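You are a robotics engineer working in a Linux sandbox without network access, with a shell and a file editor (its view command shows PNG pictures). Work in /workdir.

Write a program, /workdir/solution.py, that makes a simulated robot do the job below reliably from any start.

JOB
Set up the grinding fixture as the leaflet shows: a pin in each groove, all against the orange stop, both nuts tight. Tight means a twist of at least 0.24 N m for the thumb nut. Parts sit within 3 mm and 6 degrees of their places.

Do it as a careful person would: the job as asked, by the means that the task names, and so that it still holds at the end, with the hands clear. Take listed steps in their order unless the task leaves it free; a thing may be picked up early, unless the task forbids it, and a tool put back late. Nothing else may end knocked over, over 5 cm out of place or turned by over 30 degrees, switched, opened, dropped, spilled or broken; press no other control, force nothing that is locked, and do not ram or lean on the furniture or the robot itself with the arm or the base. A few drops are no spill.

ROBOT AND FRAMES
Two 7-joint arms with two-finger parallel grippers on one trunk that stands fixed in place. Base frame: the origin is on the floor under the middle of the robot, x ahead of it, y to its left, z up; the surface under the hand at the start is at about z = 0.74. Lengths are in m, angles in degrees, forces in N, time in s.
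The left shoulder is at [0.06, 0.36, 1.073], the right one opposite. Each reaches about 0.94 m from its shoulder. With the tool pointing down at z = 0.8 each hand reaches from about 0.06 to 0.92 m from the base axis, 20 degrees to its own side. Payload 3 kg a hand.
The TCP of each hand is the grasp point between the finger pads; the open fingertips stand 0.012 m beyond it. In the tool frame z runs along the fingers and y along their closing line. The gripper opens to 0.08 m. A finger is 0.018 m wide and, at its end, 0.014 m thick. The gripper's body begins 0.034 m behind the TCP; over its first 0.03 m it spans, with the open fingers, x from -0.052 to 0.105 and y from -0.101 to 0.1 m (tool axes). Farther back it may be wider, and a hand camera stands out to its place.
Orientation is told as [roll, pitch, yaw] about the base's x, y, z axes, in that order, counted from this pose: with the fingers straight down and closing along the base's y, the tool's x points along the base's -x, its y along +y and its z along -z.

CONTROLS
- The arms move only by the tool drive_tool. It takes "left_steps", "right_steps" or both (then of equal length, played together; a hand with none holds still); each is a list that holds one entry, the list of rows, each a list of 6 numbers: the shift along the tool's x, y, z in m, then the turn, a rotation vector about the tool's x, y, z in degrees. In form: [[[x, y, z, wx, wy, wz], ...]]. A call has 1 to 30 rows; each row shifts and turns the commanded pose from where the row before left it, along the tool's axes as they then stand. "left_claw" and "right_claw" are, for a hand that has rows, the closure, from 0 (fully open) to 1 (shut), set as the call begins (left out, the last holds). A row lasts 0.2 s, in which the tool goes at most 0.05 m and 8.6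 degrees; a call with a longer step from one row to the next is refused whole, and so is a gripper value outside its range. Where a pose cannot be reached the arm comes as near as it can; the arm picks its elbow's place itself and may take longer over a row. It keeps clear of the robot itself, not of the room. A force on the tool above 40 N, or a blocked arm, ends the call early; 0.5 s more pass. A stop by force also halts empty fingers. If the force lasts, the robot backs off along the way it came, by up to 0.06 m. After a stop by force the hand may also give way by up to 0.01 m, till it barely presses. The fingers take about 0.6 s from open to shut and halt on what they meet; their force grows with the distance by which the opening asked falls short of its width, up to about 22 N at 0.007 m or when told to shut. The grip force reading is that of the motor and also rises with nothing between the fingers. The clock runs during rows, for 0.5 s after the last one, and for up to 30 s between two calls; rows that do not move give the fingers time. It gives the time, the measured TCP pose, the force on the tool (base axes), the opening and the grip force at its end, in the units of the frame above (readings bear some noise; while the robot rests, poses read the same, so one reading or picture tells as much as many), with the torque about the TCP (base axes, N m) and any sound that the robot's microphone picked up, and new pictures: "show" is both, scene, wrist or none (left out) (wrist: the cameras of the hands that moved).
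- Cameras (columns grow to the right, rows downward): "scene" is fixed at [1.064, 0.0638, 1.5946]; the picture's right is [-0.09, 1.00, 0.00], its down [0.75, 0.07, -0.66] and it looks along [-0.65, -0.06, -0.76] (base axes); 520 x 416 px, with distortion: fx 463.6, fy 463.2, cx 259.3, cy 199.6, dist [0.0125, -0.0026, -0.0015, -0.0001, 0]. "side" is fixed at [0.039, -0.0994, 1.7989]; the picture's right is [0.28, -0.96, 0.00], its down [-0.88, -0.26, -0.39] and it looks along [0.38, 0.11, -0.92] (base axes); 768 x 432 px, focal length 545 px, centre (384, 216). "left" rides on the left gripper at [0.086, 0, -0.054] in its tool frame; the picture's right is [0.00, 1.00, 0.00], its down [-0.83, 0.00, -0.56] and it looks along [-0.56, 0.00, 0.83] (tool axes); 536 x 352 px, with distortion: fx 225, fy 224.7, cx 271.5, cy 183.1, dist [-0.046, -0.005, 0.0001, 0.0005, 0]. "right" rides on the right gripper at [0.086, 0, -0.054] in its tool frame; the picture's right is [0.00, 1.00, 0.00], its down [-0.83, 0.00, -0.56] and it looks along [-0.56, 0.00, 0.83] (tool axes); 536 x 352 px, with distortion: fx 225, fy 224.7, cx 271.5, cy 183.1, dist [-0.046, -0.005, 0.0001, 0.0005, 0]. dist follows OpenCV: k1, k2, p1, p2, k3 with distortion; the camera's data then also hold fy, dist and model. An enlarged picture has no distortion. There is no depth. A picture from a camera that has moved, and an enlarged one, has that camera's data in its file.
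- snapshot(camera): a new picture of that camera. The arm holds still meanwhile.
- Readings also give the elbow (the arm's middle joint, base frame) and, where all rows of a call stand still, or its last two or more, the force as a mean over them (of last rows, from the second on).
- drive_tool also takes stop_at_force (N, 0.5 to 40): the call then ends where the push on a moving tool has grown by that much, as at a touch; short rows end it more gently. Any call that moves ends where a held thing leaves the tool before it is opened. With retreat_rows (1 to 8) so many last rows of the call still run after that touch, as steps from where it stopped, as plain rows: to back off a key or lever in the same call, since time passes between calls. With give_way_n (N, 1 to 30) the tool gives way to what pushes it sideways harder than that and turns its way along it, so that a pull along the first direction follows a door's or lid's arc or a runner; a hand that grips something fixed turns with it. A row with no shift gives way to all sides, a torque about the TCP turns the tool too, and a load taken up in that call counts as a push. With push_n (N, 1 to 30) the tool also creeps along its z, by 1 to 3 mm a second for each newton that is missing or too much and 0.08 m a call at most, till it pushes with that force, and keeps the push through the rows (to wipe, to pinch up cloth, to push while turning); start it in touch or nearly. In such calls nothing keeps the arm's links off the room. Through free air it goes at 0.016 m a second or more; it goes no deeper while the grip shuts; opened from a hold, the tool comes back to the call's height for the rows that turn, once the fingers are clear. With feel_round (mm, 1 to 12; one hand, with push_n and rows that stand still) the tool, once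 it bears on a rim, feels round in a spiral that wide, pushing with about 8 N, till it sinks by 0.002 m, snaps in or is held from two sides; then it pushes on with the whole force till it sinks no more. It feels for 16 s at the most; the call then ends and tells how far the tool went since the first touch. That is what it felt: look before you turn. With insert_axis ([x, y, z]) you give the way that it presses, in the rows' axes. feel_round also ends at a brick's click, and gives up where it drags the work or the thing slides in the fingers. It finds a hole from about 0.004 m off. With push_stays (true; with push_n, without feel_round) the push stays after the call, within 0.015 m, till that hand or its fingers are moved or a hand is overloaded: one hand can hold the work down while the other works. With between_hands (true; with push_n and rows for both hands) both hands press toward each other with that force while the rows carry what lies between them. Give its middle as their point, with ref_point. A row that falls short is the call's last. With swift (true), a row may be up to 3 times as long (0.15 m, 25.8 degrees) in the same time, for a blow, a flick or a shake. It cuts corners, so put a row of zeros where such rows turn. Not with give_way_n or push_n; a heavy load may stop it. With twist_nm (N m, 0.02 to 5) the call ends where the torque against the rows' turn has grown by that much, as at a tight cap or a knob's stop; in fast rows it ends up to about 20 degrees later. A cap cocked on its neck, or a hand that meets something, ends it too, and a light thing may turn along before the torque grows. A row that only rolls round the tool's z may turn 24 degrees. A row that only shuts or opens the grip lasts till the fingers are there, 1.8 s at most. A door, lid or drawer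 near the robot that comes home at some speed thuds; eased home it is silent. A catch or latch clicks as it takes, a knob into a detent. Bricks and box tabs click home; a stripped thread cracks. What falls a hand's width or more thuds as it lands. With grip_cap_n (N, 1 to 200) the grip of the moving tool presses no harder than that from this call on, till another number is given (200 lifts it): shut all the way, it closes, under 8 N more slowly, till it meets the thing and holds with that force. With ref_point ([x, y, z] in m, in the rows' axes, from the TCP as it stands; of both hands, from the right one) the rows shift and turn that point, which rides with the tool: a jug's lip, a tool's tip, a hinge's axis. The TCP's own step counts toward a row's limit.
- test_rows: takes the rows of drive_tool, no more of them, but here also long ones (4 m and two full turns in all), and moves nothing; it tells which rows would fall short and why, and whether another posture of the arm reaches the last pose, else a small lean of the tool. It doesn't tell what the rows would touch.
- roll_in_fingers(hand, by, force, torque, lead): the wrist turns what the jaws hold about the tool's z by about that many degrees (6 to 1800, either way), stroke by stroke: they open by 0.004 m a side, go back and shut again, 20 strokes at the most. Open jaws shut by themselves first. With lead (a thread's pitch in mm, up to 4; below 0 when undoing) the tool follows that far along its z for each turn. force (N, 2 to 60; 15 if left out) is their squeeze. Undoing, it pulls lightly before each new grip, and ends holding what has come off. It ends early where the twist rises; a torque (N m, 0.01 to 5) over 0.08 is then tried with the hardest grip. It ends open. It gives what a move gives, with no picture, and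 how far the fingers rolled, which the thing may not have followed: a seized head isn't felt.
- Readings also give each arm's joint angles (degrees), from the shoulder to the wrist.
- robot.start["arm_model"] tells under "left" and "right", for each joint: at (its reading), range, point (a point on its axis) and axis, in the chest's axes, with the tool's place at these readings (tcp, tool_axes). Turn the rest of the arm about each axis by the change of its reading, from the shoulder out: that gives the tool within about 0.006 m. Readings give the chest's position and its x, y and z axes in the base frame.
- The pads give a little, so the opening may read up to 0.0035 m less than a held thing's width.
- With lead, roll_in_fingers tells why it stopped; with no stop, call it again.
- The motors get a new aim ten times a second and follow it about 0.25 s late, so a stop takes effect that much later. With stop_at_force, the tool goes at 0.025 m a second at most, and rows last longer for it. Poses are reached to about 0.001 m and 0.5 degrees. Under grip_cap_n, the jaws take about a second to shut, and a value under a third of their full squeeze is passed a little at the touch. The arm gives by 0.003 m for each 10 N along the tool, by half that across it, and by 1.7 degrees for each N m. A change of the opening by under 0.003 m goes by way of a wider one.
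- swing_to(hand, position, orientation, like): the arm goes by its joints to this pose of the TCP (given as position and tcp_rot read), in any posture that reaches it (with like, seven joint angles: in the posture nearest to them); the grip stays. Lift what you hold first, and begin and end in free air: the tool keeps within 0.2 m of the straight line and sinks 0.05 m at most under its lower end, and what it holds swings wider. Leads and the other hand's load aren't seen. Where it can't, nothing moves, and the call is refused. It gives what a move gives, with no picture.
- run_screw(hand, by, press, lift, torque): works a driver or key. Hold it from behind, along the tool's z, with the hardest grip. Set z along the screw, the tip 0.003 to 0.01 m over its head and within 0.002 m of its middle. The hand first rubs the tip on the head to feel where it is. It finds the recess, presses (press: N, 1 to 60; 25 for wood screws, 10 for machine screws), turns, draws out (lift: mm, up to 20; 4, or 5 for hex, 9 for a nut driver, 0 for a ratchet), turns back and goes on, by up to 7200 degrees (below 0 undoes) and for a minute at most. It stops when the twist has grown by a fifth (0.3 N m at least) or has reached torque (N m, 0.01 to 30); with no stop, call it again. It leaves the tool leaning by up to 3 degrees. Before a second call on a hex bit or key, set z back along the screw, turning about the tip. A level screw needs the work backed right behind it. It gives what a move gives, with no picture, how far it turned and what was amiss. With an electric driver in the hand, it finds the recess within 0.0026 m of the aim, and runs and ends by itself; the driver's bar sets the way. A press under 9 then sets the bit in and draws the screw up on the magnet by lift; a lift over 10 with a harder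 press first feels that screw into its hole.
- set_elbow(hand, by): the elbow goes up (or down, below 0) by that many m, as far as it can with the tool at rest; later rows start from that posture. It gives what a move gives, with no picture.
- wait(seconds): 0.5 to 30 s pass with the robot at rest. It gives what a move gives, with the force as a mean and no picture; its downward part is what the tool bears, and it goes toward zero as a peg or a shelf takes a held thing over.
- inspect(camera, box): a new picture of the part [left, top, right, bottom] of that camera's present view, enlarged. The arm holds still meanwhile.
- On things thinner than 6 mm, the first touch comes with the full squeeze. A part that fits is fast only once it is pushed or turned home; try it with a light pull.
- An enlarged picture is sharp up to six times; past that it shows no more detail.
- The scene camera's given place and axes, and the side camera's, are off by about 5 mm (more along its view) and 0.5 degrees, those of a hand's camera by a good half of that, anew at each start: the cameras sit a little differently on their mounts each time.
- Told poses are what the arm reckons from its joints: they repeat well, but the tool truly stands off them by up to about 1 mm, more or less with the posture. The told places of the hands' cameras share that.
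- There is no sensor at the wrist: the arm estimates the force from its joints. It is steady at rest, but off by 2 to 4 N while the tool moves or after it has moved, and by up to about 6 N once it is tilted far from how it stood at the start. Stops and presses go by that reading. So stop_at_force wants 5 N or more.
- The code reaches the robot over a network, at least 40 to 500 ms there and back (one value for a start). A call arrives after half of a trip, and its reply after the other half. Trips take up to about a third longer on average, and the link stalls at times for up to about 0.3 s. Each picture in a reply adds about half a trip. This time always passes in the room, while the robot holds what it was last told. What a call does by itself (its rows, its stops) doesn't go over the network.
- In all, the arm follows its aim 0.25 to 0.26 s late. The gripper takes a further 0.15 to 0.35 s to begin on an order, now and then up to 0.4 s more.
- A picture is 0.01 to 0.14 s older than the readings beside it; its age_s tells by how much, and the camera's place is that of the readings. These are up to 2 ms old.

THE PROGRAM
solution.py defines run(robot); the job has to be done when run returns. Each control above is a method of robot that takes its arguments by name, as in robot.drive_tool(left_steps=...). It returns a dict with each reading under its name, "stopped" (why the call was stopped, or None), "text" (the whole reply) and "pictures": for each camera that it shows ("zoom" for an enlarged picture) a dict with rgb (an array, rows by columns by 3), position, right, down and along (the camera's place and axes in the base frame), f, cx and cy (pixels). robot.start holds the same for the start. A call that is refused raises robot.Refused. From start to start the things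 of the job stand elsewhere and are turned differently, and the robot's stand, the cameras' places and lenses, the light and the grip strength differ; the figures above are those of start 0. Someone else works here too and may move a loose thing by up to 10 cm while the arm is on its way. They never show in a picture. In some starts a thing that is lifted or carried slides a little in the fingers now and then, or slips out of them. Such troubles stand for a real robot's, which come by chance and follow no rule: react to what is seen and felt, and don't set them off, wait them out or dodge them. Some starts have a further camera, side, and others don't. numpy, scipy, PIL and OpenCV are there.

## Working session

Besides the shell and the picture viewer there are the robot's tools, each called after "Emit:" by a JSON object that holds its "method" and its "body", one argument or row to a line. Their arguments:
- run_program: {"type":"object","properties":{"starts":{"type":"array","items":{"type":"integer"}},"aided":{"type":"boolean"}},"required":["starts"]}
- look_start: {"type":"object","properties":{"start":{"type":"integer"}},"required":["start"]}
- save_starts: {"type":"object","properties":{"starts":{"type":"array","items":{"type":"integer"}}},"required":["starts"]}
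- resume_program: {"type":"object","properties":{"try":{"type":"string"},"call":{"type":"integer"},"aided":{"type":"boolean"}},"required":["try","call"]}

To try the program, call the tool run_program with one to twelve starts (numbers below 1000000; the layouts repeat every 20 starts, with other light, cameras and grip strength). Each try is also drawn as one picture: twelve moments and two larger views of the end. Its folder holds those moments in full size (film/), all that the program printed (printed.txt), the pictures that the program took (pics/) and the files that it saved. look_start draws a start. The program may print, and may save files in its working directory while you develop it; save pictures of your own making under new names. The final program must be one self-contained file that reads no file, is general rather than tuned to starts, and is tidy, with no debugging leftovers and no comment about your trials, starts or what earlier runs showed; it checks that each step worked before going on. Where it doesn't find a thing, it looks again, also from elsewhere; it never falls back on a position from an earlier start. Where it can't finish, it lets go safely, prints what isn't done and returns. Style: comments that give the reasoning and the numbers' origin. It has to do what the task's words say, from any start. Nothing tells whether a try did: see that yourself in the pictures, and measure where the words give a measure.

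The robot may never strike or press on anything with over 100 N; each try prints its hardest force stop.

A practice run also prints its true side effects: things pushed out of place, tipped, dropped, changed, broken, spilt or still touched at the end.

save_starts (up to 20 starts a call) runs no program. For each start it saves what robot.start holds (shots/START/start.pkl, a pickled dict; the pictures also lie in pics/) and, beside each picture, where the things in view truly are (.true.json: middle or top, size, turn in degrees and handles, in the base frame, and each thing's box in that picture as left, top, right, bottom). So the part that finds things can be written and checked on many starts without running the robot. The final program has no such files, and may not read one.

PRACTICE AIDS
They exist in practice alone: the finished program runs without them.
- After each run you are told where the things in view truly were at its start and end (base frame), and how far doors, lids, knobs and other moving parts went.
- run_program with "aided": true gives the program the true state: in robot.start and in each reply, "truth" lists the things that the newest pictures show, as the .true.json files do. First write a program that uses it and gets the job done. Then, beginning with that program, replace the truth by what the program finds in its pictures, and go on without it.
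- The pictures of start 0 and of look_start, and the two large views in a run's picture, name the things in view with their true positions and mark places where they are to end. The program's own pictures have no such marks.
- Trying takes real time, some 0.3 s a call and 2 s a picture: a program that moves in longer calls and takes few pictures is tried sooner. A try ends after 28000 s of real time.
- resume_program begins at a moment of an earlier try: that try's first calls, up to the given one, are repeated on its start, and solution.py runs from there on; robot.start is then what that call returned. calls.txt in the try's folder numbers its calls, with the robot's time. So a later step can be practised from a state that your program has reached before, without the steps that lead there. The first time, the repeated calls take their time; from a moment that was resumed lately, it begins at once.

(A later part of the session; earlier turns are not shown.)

Emit:
{"method": "run_program", "body": {
  "starts": [60,62,63,66,68,69,71,72,73,75,77,79]
}}

```text
start 60: the program ran to its end; ended at 3288 s after 1265 calls; force stops 0; side effects: none; picture: runs/028_start60/film.png
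truly, at the start (base frame, m): steel dowel middle [0.313, 0.123, 0.756], turned 120.0 degrees; steel dowel middle [0.614, 0.42, 0.756], turned 34.0 degrees; steel dowel middle [0.633, 0.166, 0.756], turned 76.0 degrees; steel dowel middle [0.413, 0.089, 0.756], turned -173.0 degrees; grooved vee bar middle [0.499, -0.352, 0.751], turned -63.0 degrees; grooved vee bar middle [0.321, -0.194, 0.751], turned 81.0 degrees; orange end stop middle [0.42, -0.174, 0.761], turned -134.0 degrees; pin blank middle [0.542, 0.351, 0.767], turned -108.0 degrees; pin blank middle [0.539, 0.322, 0.767], turned -108.0 degrees; pin blank middle [0.527, 0.297, 0.767], turned -108.0 degrees; pin blank middle [0.516, 0.271, 0.767], turned -108.0 degrees; pin blank middle [0.512, 0.243, 0.767], turned -108.0 degrees; pin blank middle [0.501, 0.217, 0.767], turned -108.0 degrees; brass clamp bar middle [0.628, -0.225, 0.748], turned -51.0 degrees; spacer collar middle [0.517, -0.176, 0.748], turned 136.0 degrees; spacer collar middle [0.334, -0.057, 0.748], turned -3.0 degrees
truly, at the end (base frame, m): 
Setback: the dowel slipped out of the fingers.
Setback: the pin slipped out of the fingers.
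Setback: the brass bar slipped out of the fingers.
Setback: the hand met something at the dowel.
Setback: the hand met something at the dowel.

    self.step()
    ~~~~~~~~~^^
  File "solution.py", line 2292, in step
    if DEV_CALLS[0] > 1250: raise RuntimeError('cap')
                            ^^^^^^^^^^^^^^^^^^^^^^^^^
RuntimeError: cap

start 62: the program ran to its end; ended at 1955 s after 714 calls; force stops 0; side effects: none; picture: runs/028_start62/film.png
truly, at the start (base frame, m): steel dowel middle [0.794, 0.345, 0.756], turned 91.0 degrees; steel dowel middle [0.721, 0.446, 0.756], turned 159.0 degrees; steel dowel middle [0.683, 0.36, 0.756], turned -40.0 degrees; steel dowel middle [0.54, -0.024, 0.756], turned 148.0 degrees; grooved vee bar middle [0.718, -0.275, 0.751], turned -87.0 degrees; grooved vee bar middle [0.813, -0.222, 0.751], turned -72.0 degrees; orange end stop middle [0.669, -0.343, 0.761], turned -83.0 degrees; pin blank middle [0.686, 0.313, 0.767], turned -95.0 degrees; pin blank middle [0.69, 0.284, 0.767], turned -95.0 degrees; pin blank middle [0.684, 0.256, 0.767], turned -95.0 degrees; pin blank middle [0.679, 0.229, 0.767], turned -95.0 degrees; pin blank middle [0.682, 0.2, 0.767], turned -95.0 degrees; pin blank middle [0.677, 0.173, 0.767], turned -95.0 degrees; brass clamp bar middle [0.52, -0.297, 0.748], turned -64.0 degrees; spacer collar middle [0.545, 0.151, 0.748], turned 164.0 degrees; spacer collar middle [0.682, -0.133, 0.748], turned -32.0 degrees
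truly, at the end (base frame, m): steel dowel middle [0.642, -0.051, 0.76], turned 55.0 degrees; steel dowel middle [0.641, 0.101, 0.76], turned 80.0 degrees; steel dowel middle [0.718, 0.101, 0.76], turned 60.0 degrees; steel dowel middle [0.718, -0.051, 0.76], turned 8.0 degrees; grooved vee bar middle [0.718, 0.025, 0.767], turned -90.0 degrees; grooved vee bar middle [0.642, 0.025, 0.767], turned -90.0 degrees; orange end stop middle [0.763, 0.025, 0.765], turned -90.0 degrees; pin blank middle [0.681, -0.03, 0.777], turned 90.0 degrees; pin blank middle [0.68, 0.036, 0.777], turned 90.0 degrees; pin blank middle [0.68, 0.014, 0.777], turned -90.0 degrees; pin blank middle [0.681, 0.058, 0.777], turned -90.0 degrees; pin blank middle [0.68, 0.08, 0.777], turned 90.0 degrees; pin blank middle [0.681, -0.008, 0.777], turned -90.0 degrees; brass clamp bar middle [0.68, 0.024, 0.788], turned -90.0 degrees; spacer collar middle [0.679, 0.101, 0.804], turned 168.0 degrees; spacer collar middle [0.68, -0.051, 0.804], turned 48.0 degrees
Setback: the stop slipped out of the fingers.
Setback: the brass bar slipped out of the fingers.
Setback: the collar slipped out of the fingers.
The fixture is set up.

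start 63: the program ran to its end; ended at 2880 s after 1004 calls; force stops 0; side effects: none; picture: runs/028_start63/film.png
truly, at the start (base frame, m): steel dowel middle [0.421, 0.105, 0.756], turned 43.0 degrees; steel dowel middle [0.588, 0.416, 0.756], turned -177.0 degrees; steel dowel middle [0.47, 0.111, 0.756], turned 71.0 degrees; steel dowel middle [0.467, 0.04, 0.756], turned -108.0 degrees; grooved vee bar middle [0.452, -0.342, 0.751], turned 76.0 degrees; grooved vee bar middle [0.791, -0.322, 0.751], turned 4.0 degrees; orange end stop middle [0.645, -0.255, 0.761], turned 91.0 degrees; pin blank middle [0.591, 0.29, 0.767], turned -97.0 degrees; pin blank middle [0.593, 0.261, 0.767], turned -97.0 degrees; pin blank middle [0.587, 0.234, 0.767], turned -97.0 degrees; pin blank middle [0.58, 0.207, 0.767], turned -97.0 degrees; pin blank middle [0.583, 0.178, 0.767], turned -97.0 degrees; pin blank middle [0.576, 0.151, 0.767], turned -97.0 degrees; brass clamp bar middle [0.569, -0.335, 0.748], turned -108.0 degrees; spacer collar middle [0.685, -0.176, 0.748], turned -101.0 degrees; spacer collar middle [0.385, -0.2, 0.748], turned 10.0 degrees
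truly, at the end (base frame, m): steel dowel middle [0.542, -0.101, 0.76], turned 11.0 degrees; steel dowel middle [0.542, 0.051, 0.76], turned 101.0 degrees; steel dowel middle [0.618, -0.101, 0.76], turned 25.0 degrees; steel dowel middle [0.618, 0.051, 0.76], turned -62.0 degrees; grooved vee bar middle [0.618, -0.025, 0.767], turned 90.0 degrees; grooved vee bar middle [0.542, -0.025, 0.767], turned 90.0 degrees; orange end stop middle [0.663, -0.026, 0.765], turned 90.0 degrees; pin blank middle [0.58, -0.058, 0.777], turned -90.0 degrees; pin blank middle [0.58, -0.014, 0.777], turned 90.0 degrees; pin blank middle [0.58, -0.036, 0.777], turned -90.0 degrees; pin blank middle [0.58, 0.008, 0.777], turned -90.0 degrees; pin blank middle [0.58, 0.03, 0.777], turned -90.0 degrees; pin blank middle [0.58, -0.08, 0.777], turned -90.0 degrees; brass clamp bar middle [0.579, -0.025, 0.788], turned -90.0 degrees; spacer collar middle [0.58, 0.051, 0.803], turned 3.0 degrees; spacer collar middle [0.579, -0.101, 0.804], turned 30.0 degrees
Setback: the dowel slipped out of the fingers.
Setback: the vee bar slipped out of the fingers.
Setback: the pin slipped out of the fingers.
Setback: the pin slipped out of the fingers.
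Setback: the pin is not where it was.
Setback: the thumb nut slipped out of the fingers.
Setback: a thumb nut does not come tight.
Setback: a thumb nut does not come tight.
Setback: a thumb nut does not come tight.
Setback: a thumb nut does not come tight.
The fixture is set up.

start 66: the program ran to its end; ended at 2063 s after 820 calls; force stops 0; side effects: none; picture: runs/028_start66/film.png
truly, at the start (base frame, m): steel dowel middle [0.522, 0.182, 0.756], turned -114.0 degrees; steel dowel middle [0.709, 0.128, 0.756], turned -43.0 degrees; steel dowel middle [0.68, 0.302, 0.756], turned 27.0 degrees; steel dowel middle [0.64, 0.224, 0.756], turned -140.0 degrees; grooved vee bar middle [0.713, -0.325, 0.751], turned -102.0 degrees; grooved vee bar middle [0.832, -0.408, 0.751], turned 51.0 degrees; orange end stop middle [0.633, -0.333, 0.761], turned -115.0 degrees; pin blank middle [0.791, 0.265, 0.767], turned -76.0 degrees; pin blank middle [0.803, 0.24, 0.767], turned -76.0 degrees; pin blank middle [0.807, 0.212, 0.767], turned -76.0 degrees; pin blank middle [0.811, 0.184, 0.767], turned -76.0 degrees; pin blank middle [0.824, 0.158, 0.767], turned -76.0 degrees; pin blank middle [0.828, 0.13, 0.767], turned -76.0 degrees; brass clamp bar middle [0.6, -0.183, 0.748], turned -3.0 degrees; spacer collar middle [0.522, -0.101, 0.748], turned -38.0 degrees; spacer collar middle [0.522, -0.252, 0.748], turned -4.0 degrees
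truly, at the end (base frame, m): steel dowel middle [0.692, -0.101, 0.76], turned -169.0 degrees; steel dowel middle [0.768, -0.101, 0.76], turned 82.0 degrees; steel dowel middle [0.692, 0.051, 0.76], turned -17.0 degrees; steel dowel middle [0.768, 0.051, 0.76], turned -45.0 degrees; grooved vee bar middle [0.693, -0.024, 0.767], turned -90.0 degrees; grooved vee bar middle [0.768, -0.025, 0.767], turned 90.0 degrees; orange end stop middle [0.813, -0.024, 0.765], turned 90.0 degrees; pin blank middle [0.731, -0.08, 0.777], turned -90.0 degrees; pin blank middle [0.73, -0.014, 0.777], turned -90.0 degrees; pin blank middle [0.731, -0.036, 0.777], turned -90.0 degrees; pin blank middle [0.731, 0.008, 0.777], turned -90.0 degrees; pin blank middle [0.731, 0.03, 0.777], turned -90.0 degrees; pin blank middle [0.731, -0.058, 0.777], turned -90.0 degrees; brass clamp bar middle [0.73, -0.025, 0.788], turned 90.0 degrees; spacer collar middle [0.729, -0.101, 0.804], turned -48.0 degrees; spacer collar middle [0.729, 0.052, 0.804], turned 110.0 degrees
Setback: the dowel slipped out of the fingers.
Setback: the pin slipped out of the fingers.
Setback: the fingers missed the pin.
Setback: the fingers missed the pin.
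Setback: the thumb nut slipped out of the fingers.
The fixture is set up.

start 68: the program ran to its end; ended at 3030 s after 1096 calls; force stops 0; side effects: none; picture: runs/028_start68/film.png
truly, at the start (base frame, m): steel dowel middle [0.788, 0.181, 0.756], turned -143.0 degrees; steel dowel middle [0.545, 0.121, 0.756], turned -32.0 degrees; steel dowel middle [0.462, 0.007, 0.756], turned 84.0 degrees; steel dowel middle [0.766, -0.113, 0.756], turned -169.0 degrees; grooved vee bar middle [0.663, -0.326, 0.751], turned 93.0 degrees; grooved vee bar middle [0.835, -0.405, 0.751], turned -105.0 degrees; orange end stop middle [0.444, -0.332, 0.761], turned 111.0 degrees; pin blank middle [0.64, 0.211, 0.767], turned -84.0 degrees; pin blank middle [0.649, 0.184, 0.767], turned -84.0 degrees; pin blank middle [0.65, 0.156, 0.767], turned -84.0 degrees; pin blank middle [0.65, 0.127, 0.767], turned -84.0 degrees; pin blank middle [0.659, 0.1, 0.767], turned -84.0 degrees; pin blank middle [0.659, 0.072, 0.767], turned -84.0 degrees; brass clamp bar middle [0.614, -0.317, 0.748], turned -92.0 degrees; spacer collar middle [0.552, -0.388, 0.748], turned -167.0 degrees; spacer collar middle [0.505, -0.266, 0.748], turned -41.0 degrees
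truly, at the end (base frame, m): steel dowel middle [0.592, 0.001, 0.76], turned -160.0 degrees; steel dowel middle [0.668, 0.001, 0.76], turned -169.0 degrees; steel dowel middle [0.591, -0.151, 0.76], turned 112.0 degrees; steel dowel middle [0.668, -0.151, 0.76], turned 126.0 degrees; grooved vee bar middle [0.668, -0.076, 0.767], turned 90.0 degrees; grooved vee bar middle [0.591, -0.075, 0.767], turned -90.0 degrees; orange end stop middle [0.713, -0.075, 0.765], turned 90.0 degrees; pin blank middle [0.631, -0.064, 0.777], turned -90.0 degrees; pin blank middle [0.631, -0.02, 0.777], turned 90.0 degrees; pin blank middle [0.631, -0.042, 0.777], turned 90.0 degrees; pin blank middle [0.631, -0.13, 0.777], turned -90.0 degrees; pin blank middle [0.631, -0.086, 0.777], turned -90.0 degrees; pin blank middle [0.631, -0.108, 0.777], turned -90.0 degrees; brass clamp bar middle [0.629, -0.076, 0.788], turned -90.0 degrees; spacer collar middle [0.63, 0.001, 0.804], turned 101.0 degrees; spacer collar middle [0.63, -0.151, 0.804], turned -6.0 degrees
Setback: the stop slipped out of the fingers.
Setback: the stop slipped out of the fingers.
Setback: the brass bar slipped out of the fingers.
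Setback: no hand can get at the pin.
Setback: a pin does not stay against the stop.
Setback: the collar slipped out of the fingers.
Setback: the thumb nut slipped out of the fingers.
The fixture is set up.

start 69: the program ran to its end; ended at 1977 s after 797 calls; force stops 0; side effects: none; picture: runs/028_start69/film.png
truly, at the start (base frame, m): steel dowel middle [0.55, 0.342, 0.756], turned 110.0 degrees; steel dowel middle [0.557, 0.19, 0.756], turned -48.0 degrees; steel dowel middle [0.759, 0.272, 0.756], turned 62.0 degrees; steel dowel middle [0.488, 0.093, 0.756], turned -85.0 degrees; grooved vee bar middle [0.608, -0.225, 0.751], turned -98.0 degrees; grooved vee bar middle [0.727, -0.337, 0.751], turned -35.0 degrees; orange end stop middle [0.536, -0.17, 0.761], turned -112.0 degrees; pin blank middle [0.656, 0.354, 0.767], turned -90.0 degrees; pin blank middle [0.661, 0.326, 0.767], turned -90.0 degrees; pin blank middle [0.658, 0.298, 0.767], turned -90.0 degrees; pin blank middle [0.655, 0.27, 0.767], turned -90.0 degrees; pin blank middle [0.661, 0.242, 0.767], turned -90.0 degrees; pin blank middle [0.658, 0.214, 0.767], turned -90.0 degrees; brass clamp bar middle [0.78, 0.005, 0.748], turned 85.0 degrees; spacer collar middle [0.489, -0.041, 0.748], turned -77.0 degrees; spacer collar middle [0.496, -0.273, 0.748], turned 173.0 degrees
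truly, at the end (base frame, m): steel dowel middle [0.592, -0.051, 0.76], turned 32.0 degrees; steel dowel middle [0.668, 0.101, 0.76], turned 36.0 degrees; steel dowel middle [0.591, 0.101, 0.76], turned 89.0 degrees; steel dowel middle [0.668, -0.051, 0.76], turned 149.0 degrees; grooved vee bar middle [0.591, 0.025, 0.767], turned -90.0 degrees; grooved vee bar middle [0.668, 0.025, 0.767], turned 90.0 degrees; orange end stop middle [0.713, 0.025, 0.765], turned -90.0 degrees; pin blank middle [0.631, 0.014, 0.777], turned -90.0 degrees; pin blank middle [0.631, 0.036, 0.777], turned 90.0 degrees; pin blank middle [0.631, -0.008, 0.777], turned 90.0 degrees; pin blank middle [0.63, 0.058, 0.777], turned -90.0 degrees; pin blank middle [0.63, 0.08, 0.777], turned 90.0 degrees; pin blank middle [0.631, -0.03, 0.777], turned -90.0 degrees; brass clamp bar middle [0.63, 0.026, 0.788], turned 90.0 degrees; spacer collar middle [0.629, -0.051, 0.804], turned -47.0 degrees; spacer collar middle [0.629, 0.101, 0.804], turned -162.0 degrees
Setback: the dowel slipped out of the fingers.
Setback: the pin slipped out of the fingers.
Setback: the brass bar slipped out of the fingers.
Setback: the brass bar slipped out of the fingers.
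Setback: the collar slipped out of the fingers.
The fixture is set up.

start 71: the program ran to its end; ended at 2273 s after 884 calls; force stops 0; side effects: none; picture: runs/028_start71/film.png
truly, at the start (base frame, m): steel dowel middle [0.69, 0.35, 0.756], turned 119.0 degrees; steel dowel middle [0.576, -0.04, 0.756], turned -131.0 degrees; steel dowel middle [0.662, 0.209, 0.756], turned -22.0 degrees; steel dowel middle [0.534, 0.04, 0.756], turned -89.0 degrees; grooved vee bar middle [0.767, -0.341, 0.751], turned -85.0 degrees; grooved vee bar middle [0.83, -0.376, 0.751], turned 98.0 degrees; orange end stop middle [0.61, -0.331, 0.761], turned 98.0 degrees; pin blank middle [0.79, 0.232, 0.767], turned -83.0 degrees; pin blank middle [0.799, 0.205, 0.767], turned -83.0 degrees; pin blank middle [0.799, 0.177, 0.767], turned -83.0 degrees; pin blank middle [0.799, 0.149, 0.767], turned -83.0 degrees; pin blank middle [0.808, 0.122, 0.767], turned -83.0 degrees; pin blank middle [0.809, 0.094, 0.767], turned -83.0 degrees; brass clamp bar middle [0.701, -0.359, 0.748], turned -80.0 degrees; spacer collar middle [0.512, -0.29, 0.748], turned 20.0 degrees; spacer collar middle [0.592, -0.445, 0.748], turned 106.0 degrees
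truly, at the end (base frame, m): steel dowel middle [0.692, 0.001, 0.76], turned 47.0 degrees; steel dowel middle [0.768, -0.151, 0.76], turned -59.0 degrees; steel dowel middle [0.692, -0.151, 0.76], turned -133.0 degrees; steel dowel middle [0.768, 0.001, 0.76], turned 101.0 degrees; grooved vee bar middle [0.768, -0.076, 0.767], turned -90.0 degrees; grooved vee bar middle [0.692, -0.075, 0.767], turned 90.0 degrees; orange end stop middle [0.813, -0.075, 0.765], turned 90.0 degrees; pin blank middle [0.731, -0.087, 0.777], turned -90.0 degrees; pin blank middle [0.731, -0.065, 0.777], turned -90.0 degrees; pin blank middle [0.731, -0.109, 0.777], turned -90.0 degrees; pin blank middle [0.731, -0.131, 0.777], turned -90.0 degrees; pin blank middle [0.731, -0.043, 0.777], turned -90.0 degrees; pin blank middle [0.731, -0.021, 0.777], turned 90.0 degrees; brass clamp bar middle [0.73, -0.075, 0.788], turned 90.0 degrees; spacer collar middle [0.73, -0.152, 0.804], turned 59.0 degrees; spacer collar middle [0.73, 0.001, 0.804], turned 172.0 degrees
Setback: the dowel slipped out of the fingers.
Setback: the dowel slipped out of the fingers.
Setback: the brass bar slipped out of the fingers.
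Setback: the pin is not in its place.
Setback: the collar is not where it was.
Setback: the collar slipped out of the fingers.
The fixture is set up.

start 72: the program ran to its end; ended at 1367 s after 428 calls; force stops 0; side effects: none; picture: runs/028_start72/film.png
truly, at the start (base frame, m): steel dowel middle [0.485, 0.073, 0.756], turned -84.0 degrees; steel dowel middle [0.535, 0.236, 0.756], turned 35.0 degrees; steel dowel middle [0.519, 0.176, 0.756], turned 154.0 degrees; steel dowel middle [0.44, 0.006, 0.756], turned 19.0 degrees; grooved vee bar middle [0.611, -0.329, 0.751], turned -92.0 degrees; grooved vee bar middle [0.736, -0.382, 0.751], turned -35.0 degrees; orange end stop middle [0.463, -0.411, 0.761], turned 73.0 degrees; pin blank middle [0.64, 0.262, 0.767], turned -85.0 degrees; pin blank middle [0.648, 0.234, 0.767], turned -85.0 degrees; pin blank middle [0.647, 0.206, 0.767], turned -85.0 degrees; pin blank middle [0.647, 0.178, 0.767], turned -85.0 degrees; pin blank middle [0.655, 0.151, 0.767], turned -85.0 degrees; pin blank middle [0.655, 0.123, 0.767], turned -85.0 degrees; brass clamp bar middle [0.566, -0.341, 0.748], turned -89.0 degrees; spacer collar middle [0.533, -0.217, 0.748], turned 151.0 degrees; spacer collar middle [0.381, -0.135, 0.748], turned 84.0 degrees
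truly, at the end (base frame, m): steel dowel middle [0.618, 0.001, 0.76], turned 6.0 degrees; steel dowel middle [0.542, 0.001, 0.76], turned -21.0 degrees; steel dowel middle [0.542, -0.151, 0.76], turned 105.0 degrees; steel dowel middle [0.618, -0.151, 0.76], turned -22.0 degrees; grooved vee bar middle [0.619, -0.075, 0.767], turned -90.0 degrees; grooved vee bar middle [0.63, -0.326, 0.828], turned 0.0 degrees; orange end stop middle [0.463, -0.411, 0.761], turned 73.0 degrees; pin blank middle [0.64, 0.262, 0.767], turned -85.0 degrees; pin blank middle [0.648, 0.234, 0.767], turned -85.0 degrees; pin blank middle [0.647, 0.206, 0.767], turned -85.0 degrees; pin blank middle [0.647, 0.178, 0.767], turned -85.0 degrees; pin blank middle [0.655, 0.151, 0.767], turned -85.0 degrees; pin blank middle [0.655, 0.123, 0.767], turned -85.0 degrees; brass clamp bar middle [0.565, -0.341, 0.748], turned -89.0 degrees; spacer collar middle [0.533, -0.217, 0.748], turned 151.0 degrees; spacer collar middle [0.381, -0.135, 0.748], turned 84.0 degrees
Setback: the vee bar is not where it was.
Setback: the vee bar slipped out of the fingers.
Setback: the fingers missed the vee bar.
Setback: the right hand did not get there (out of reach).
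Setback: the right hand did not get there (out of reach).
Setback: the right hand did not get there (out of reach).
Setback: the right hand did not get there (out of reach).
Setback: the right hand did not get there (out of reach).
Setback: the right hand did not get there (out of reach).
Setback: the right hand did not get there (out of reach).
Setback: the right hand did not get there (out of reach).
Setback: the right hand did not get there (out of reach).
Not done: these are not fitted: vee bar, stop, pin, pin, pin, pin, pin, pin, brass bar, collar, collar, thumb nut, thumb nut.
Not done: the nuts are not tight.

start 73: the program ran to its end; ended at 1942 s after 712 calls; force stops 0; side effects: none; picture: runs/028_start73/film.png
truly, at the start (base frame, m): steel dowel middle [0.707, 0.004, 0.756], turned 80.0 degrees; steel dowel middle [0.697, 0.263, 0.756], turned 83.0 degrees; steel dowel middle [0.474, 0.069, 0.756], turned -98.0 degrees; steel dowel middle [0.368, 0.162, 0.756], turned 178.0 degrees; grooved vee bar middle [0.779, -0.309, 0.751], turned -6.0 degrees; grooved vee bar middle [0.744, -0.166, 0.751], turned 89.0 degrees; orange end stop middle [0.471, -0.246, 0.761], turned -59.0 degrees; pin blank middle [0.561, 0.315, 0.767], turned -87.0 degrees; pin blank middle [0.569, 0.287, 0.767], turned -87.0 degrees; pin blank middle [0.567, 0.259, 0.767], turned -87.0 degrees; pin blank middle [0.566, 0.231, 0.767], turned -87.0 degrees; pin blank middle [0.573, 0.203, 0.767], turned -87.0 degrees; pin blank middle [0.572, 0.175, 0.767], turned -87.0 degrees; brass clamp bar middle [0.572, -0.272, 0.748], turned 92.0 degrees; spacer collar middle [0.394, -0.319, 0.748], turned 75.0 degrees; spacer collar middle [0.387, -0.245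, 0.748], turned -68.0 degrees
truly, at the end (base frame, m): steel dowel middle [0.618, -0.101, 0.76], turned 11.0 degrees; steel dowel middle [0.618, 0.051, 0.76], turned 85.0 degrees; steel dowel middle [0.542, -0.101, 0.76], turned -173.0 degrees; steel dowel middle [0.542, 0.051, 0.76], turned -108.0 degrees; grooved vee bar middle [0.618, -0.026, 0.767], turned 90.0 degrees; grooved vee bar middle [0.542, -0.025, 0.767], turned 90.0 degrees; orange end stop middle [0.663, -0.025, 0.765], turned -90.0 degrees; pin blank middle [0.581, -0.08, 0.777], turned -90.0 degrees; pin blank middle [0.581, -0.058, 0.777], turned 90.0 degrees; pin blank middle [0.581, -0.036, 0.777], turned -90.0 degrees; pin blank middle [0.581, 0.03, 0.777], turned -90.0 degrees; pin blank middle [0.581, 0.008, 0.777], turned 90.0 degrees; pin blank middle [0.581, -0.014, 0.777], turned -90.0 degrees; brass clamp bar middle [0.58, -0.026, 0.788], turned 90.0 degrees; spacer collar middle [0.58, 0.051, 0.804], turned 115.0 degrees; spacer collar middle [0.58, -0.101, 0.804], turned -43.0 degrees
Setback: the dowel slipped out of the fingers.
Setback: the vee bar is not where it was.
Setback: the vee bar slipped out of the fingers.
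Setback: the stop slipped out of the fingers.
The fixture is set up.

start 75: the program ran to its end; ended at 2645 s after 969 calls; force stops 0; side effects: none; picture: runs/028_start75/film.png
truly, at the start (base frame, m): steel dowel middle [0.439, 0.434, 0.756], turned 11.0 degrees; steel dowel middle [0.488, 0.155, 0.756], turned 109.0 degrees; steel dowel middle [0.396, 0.142, 0.756], turned 171.0 degrees; steel dowel middle [0.379, 0.322, 0.756], turned 165.0 degrees; grooved vee bar middle [0.599, -0.211, 0.751], turned -83.0 degrees; grooved vee bar middle [0.737, -0.308, 0.751], turned 81.0 degrees; orange end stop middle [0.733, -0.022, 0.761], turned 113.0 degrees; pin blank middle [0.638, 0.349, 0.767], turned -121.0 degrees; pin blank middle [0.628, 0.322, 0.767], turned -121.0 degrees; pin blank middle [0.611, 0.3, 0.767], turned -121.0 degrees; pin blank middle [0.594, 0.277, 0.767], turned -121.0 degrees; pin blank middle [0.585, 0.25, 0.767], turned -121.0 degrees; pin blank middle [0.568, 0.228, 0.767], turned -121.0 degrees; brass clamp bar middle [0.449, -0.215, 0.748], turned -88.0 degrees; spacer collar middle [0.559, -0.33, 0.748], turned -156.0 degrees; spacer collar middle [0.383, -0.169, 0.748], turned -85.0 degrees
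truly, at the end (base frame, m): steel dowel middle [0.542, 0.101, 0.76], turned -11.0 degrees; steel dowel middle [0.618, -0.051, 0.76], turned -150.0 degrees; steel dowel middle [0.617, 0.101, 0.76], turned -161.0 degrees; steel dowel middle [0.542, -0.051, 0.76], turned 101.0 degrees; grooved vee bar middle [0.618, 0.025, 0.767], turned -90.0 degrees; grooved vee bar middle [0.542, 0.025, 0.767], turned 90.0 degrees; orange end stop middle [0.663, 0.025, 0.765], turned 90.0 degrees; pin blank middle [0.58, 0.014, 0.777], turned -90.0 degrees; pin blank middle [0.581, 0.036, 0.777], turned 90.0 degrees; pin blank middle [0.581, -0.008, 0.777], turned -90.0 degrees; pin blank middle [0.581, -0.03, 0.777], turned -90.0 degrees; pin blank middle [0.581, 0.08, 0.777], turned -90.0 degrees; pin blank middle [0.581, 0.058, 0.777], turned -90.0 degrees; brass clamp bar middle [0.579, 0.024, 0.788], turned -90.0 degrees; spacer collar middle [0.579, 0.101, 0.803], turned -121.0 degrees; spacer collar middle [0.58, -0.051, 0.804], turned -71.0 degrees
Setback: the dowel slipped out of the fingers.
Setback: the dowel slipped out of the fingers.
Setback: the pin did not go in as it was held.
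Setback: the pin is not where it was.
Setback: the pin is not where it was.
Setback: the pin is not where it was.
Setback: the brass bar slipped out of the fingers.
Setback: the collar slipped out of the fingers.
Setback: the thumb nut slipped out of the fingers.
Setback: the right hand did not get there (out of reach).
The fixture is set up.

start 77: the program ran to its end; ended at 1864 s after 711 calls; force stops 0; side effects: none; picture: runs/028_start77/film.png
truly, at the start (base frame, m): steel dowel middle [0.386, 0.028, 0.756], turned -82.0 degrees; steel dowel middle [0.661, 0.357, 0.756], turned -106.0 degrees; steel dowel middle [0.382, -0.003, 0.756], turned -37.0 degrees; steel dowel middle [0.319, 0.21, 0.756], turned 90.0 degrees; grooved vee bar middle [0.677, -0.127, 0.751], turned -81.0 degrees; grooved vee bar middle [0.648, -0.425, 0.751], turned -83.0 degrees; orange end stop middle [0.438, -0.163, 0.761], turned -6.0 degrees; pin blank middle [0.53, 0.276, 0.767], turned -69.0 degrees; pin blank middle [0.546, 0.252, 0.767], turned -69.0 degrees; pin blank middle [0.553, 0.225, 0.767], turned -69.0 degrees; pin blank middle [0.56, 0.198, 0.767], turned -69.0 degrees; pin blank middle [0.576, 0.174, 0.767], turned -69.0 degrees; pin blank middle [0.583, 0.147, 0.767], turned -69.0 degrees; brass clamp bar middle [0.464, -0.284, 0.748], turned -102.0 degrees; spacer collar middle [0.577, -0.228, 0.748], turned 75.0 degrees; spacer collar middle [0.335, -0.223, 0.748], turned -3.0 degrees
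truly, at the end (base frame, m): steel dowel middle [0.568, 0.049, 0.76], turned -34.0 degrees; steel dowel middle [0.492, 0.05, 0.76], turned -170.0 degrees; steel dowel middle [0.567, -0.103, 0.76], turned -79.0 degrees; steel dowel middle [0.491, -0.102, 0.76], turned 26.0 degrees; grooved vee bar middle [0.492, -0.026, 0.767], turned -90.0 degrees; grooved vee bar middle [0.568, -0.027, 0.767], turned -91.0 degrees; orange end stop middle [0.613, -0.027, 0.765], turned 90.0 degrees; pin blank middle [0.53, -0.081, 0.777], turned -91.0 degrees; pin blank middle [0.53, -0.059, 0.777], turned -91.0 degrees; pin blank middle [0.531, 0.029, 0.777], turned 89.0 degrees; pin blank middle [0.53, 0.007, 0.777], turned -91.0 degrees; pin blank middle [0.531, -0.015, 0.777], turned 89.0 degrees; pin blank middle [0.53, -0.037, 0.777], turned 89.0 degrees; brass clamp bar middle [0.53, -0.026, 0.788], turned -90.0 degrees; spacer collar middle [0.529, -0.102, 0.804], turned 104.0 degrees; spacer collar middle [0.53, 0.05, 0.804], turned 16.0 degrees
Setback: the vee bar slipped out of the fingers.
Setback: the stop did not go in as it was held.
Setback: the pin slipped out of the fingers.
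Setback: the brass bar slipped out of the fingers.
The fixture is set up.

start 79: the program ran to its end; ended at 3886 s after 1262 calls; force stops 0; side effects: none; picture: runs/028_start79/film.png
truly, at the start (base frame, m): steel dowel middle [0.479, 0.037, 0.756], turned -163.0 degrees; steel dowel middle [0.437, 0.31, 0.756], turned 7.0 degrees; steel dowel middle [0.495, 0.204, 0.756], turned 45.0 degrees; steel dowel middle [0.489, 0.462, 0.756], turned 132.0 degrees; grooved vee bar middle [0.514, -0.067, 0.751], turned 88.0 degrees; grooved vee bar middle [0.698, -0.265, 0.751], turned 106.0 degrees; orange end stop middle [0.518, -0.309, 0.761], turned 99.0 degrees; pin blank middle [0.612, 0.369, 0.767], turned -74.0 degrees; pin blank middle [0.626, 0.344, 0.767], turned -74.0 degrees; pin blank middle [0.631, 0.316, 0.767], turned -74.0 degrees; pin blank middle [0.636, 0.288, 0.767], turned -74.0 degrees; pin blank middle [0.649, 0.263, 0.767], turned -74.0 degrees; pin blank middle [0.654, 0.235, 0.767], turned -74.0 degrees; brass clamp bar middle [0.578, -0.197, 0.748], turned -85.0 degrees; spacer collar middle [0.717, -0.096, 0.748], turned 135.0 degrees; spacer collar middle [0.58, -0.078, 0.748], turned -79.0 degrees
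truly, at the end (base frame, m): steel dowel middle [0.668, -0.001, 0.76], turned -34.0 degrees; steel dowel middle [0.592, -0.001, 0.76], turned -52.0 degrees; steel dowel middle [0.668, 0.151, 0.76], turned 62.0 degrees; steel dowel middle [0.592, 0.151, 0.76], turned 4.0 degrees; grooved vee bar middle [0.668, 0.074, 0.767], turned 90.0 degrees; grooved vee bar middle [0.592, 0.075, 0.767], turned 90.0 degrees; orange end stop middle [0.713, 0.075, 0.765], turned 90.0 degrees; pin blank middle [0.631, 0.086, 0.777], turned -90.0 degrees; pin blank middle [0.755, 0.3, 0.743], turned -180.0 degrees; pin blank middle [0.651, 0.261, 0.749], turned 39.0 degrees; pin blank middle [0.631, 0.063, 0.777], turned -90.0 degrees; pin blank middle [0.631, 0.041, 0.777], turned 90.0 degrees; pin blank middle [0.631, 0.019, 0.777], turned 90.0 degrees; brass clamp bar middle [0.578, -0.197, 0.748], turned -85.0 degrees; spacer collar middle [0.651, -0.056, 0.748], turned 138.0 degrees; spacer collar middle [0.58, -0.078, 0.748], turned -79.0 degrees
Setback: the dowel slipped out of the fingers.
Setback: the stop slipped out of the fingers.
Setback: there is no free way for the right hand.
Setback: the pin slipped out of the fingers.
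Setback: no hand can get at the pin.
Setback: no hand can get at the pin.
Setback: no hand can get at the pin.
Setback: no hand can get at the pin.
Setback: no hand can get at the pin.

    self.step()
    ~~~~~~~~~^^
  File "solution.py", line 2292, in step
    if DEV_CALLS[0] > 1250: raise RuntimeError('cap')
                            ^^^^^^^^^^^^^^^^^^^^^^^^^
RuntimeError: cap
```

```bash
cd /workdir && ls && wc -l src/*.py && cat lg && ls -d tries/* 2>/dev/null | tail -15
```

```text
build.py
d1.pkl
data
e1.py
e2.py
e3.py
edit.py
exp1.py
exp2.py
g1.py
g2.py
g3.py
geo.py
keep_g_job_v1.py
keep_v1.py
lg
lib0.py
mont.py
off.py
p1.py
p2.py
p3.py
p4.py
p5.py
pics
runs
shots
solution.py
src
src_v2
start0
t1.py
t10.py
t11.py
t12.py
t13.py
t14.py
t15.py
t16.py
t17.py
t18.py
t19.py
t2.py
t20.py
t21.py
t22.py
t23.py
t24.py
t25.py
t26.py
t27.py
t3.py
t30.py
t31.py
t32.py
t33.py
t34.py
t35.py
t36.py
t37.py
t4.py
t40.py
t41.py
t42.py
t43.py
t44.py
t45.py
t46.py
t47.py
t48.py
t49.py
t5.py
t50.py
t6.py
t7.py
t8.py
t9.py
view
x_cap.py
x_drop.py
x_e.py
x_keys.py
x_nut.py
x_q.py
x_tip.py
   183 src/a_head.py
   177 src/b_shapes.py
   190 src/c_edges.py
   172 src/d_find.py
   173 src/e_hand.py
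   207 src/f_plan.py
   294 src/g_place.py
   221 src/h_seek.py
   606 src/i_job.py
    35 src/z_dev.py
  2258 total
#!/bin/bash
# lg run from to : compact log lines
sed -n "$2,$3p" runs/$1/dev.txt | sed -E "s/ J \[.*E \[[^]]*\]//; s/stopped in row/STOP/; s/ \((left|right) hand\)//; s/the force on the tool changed by as much as was asked;/force/; s/'stop_at_force'/saf/; s/\{\}//; s/  +/ /g" | cut -c1-${4:-150}
```

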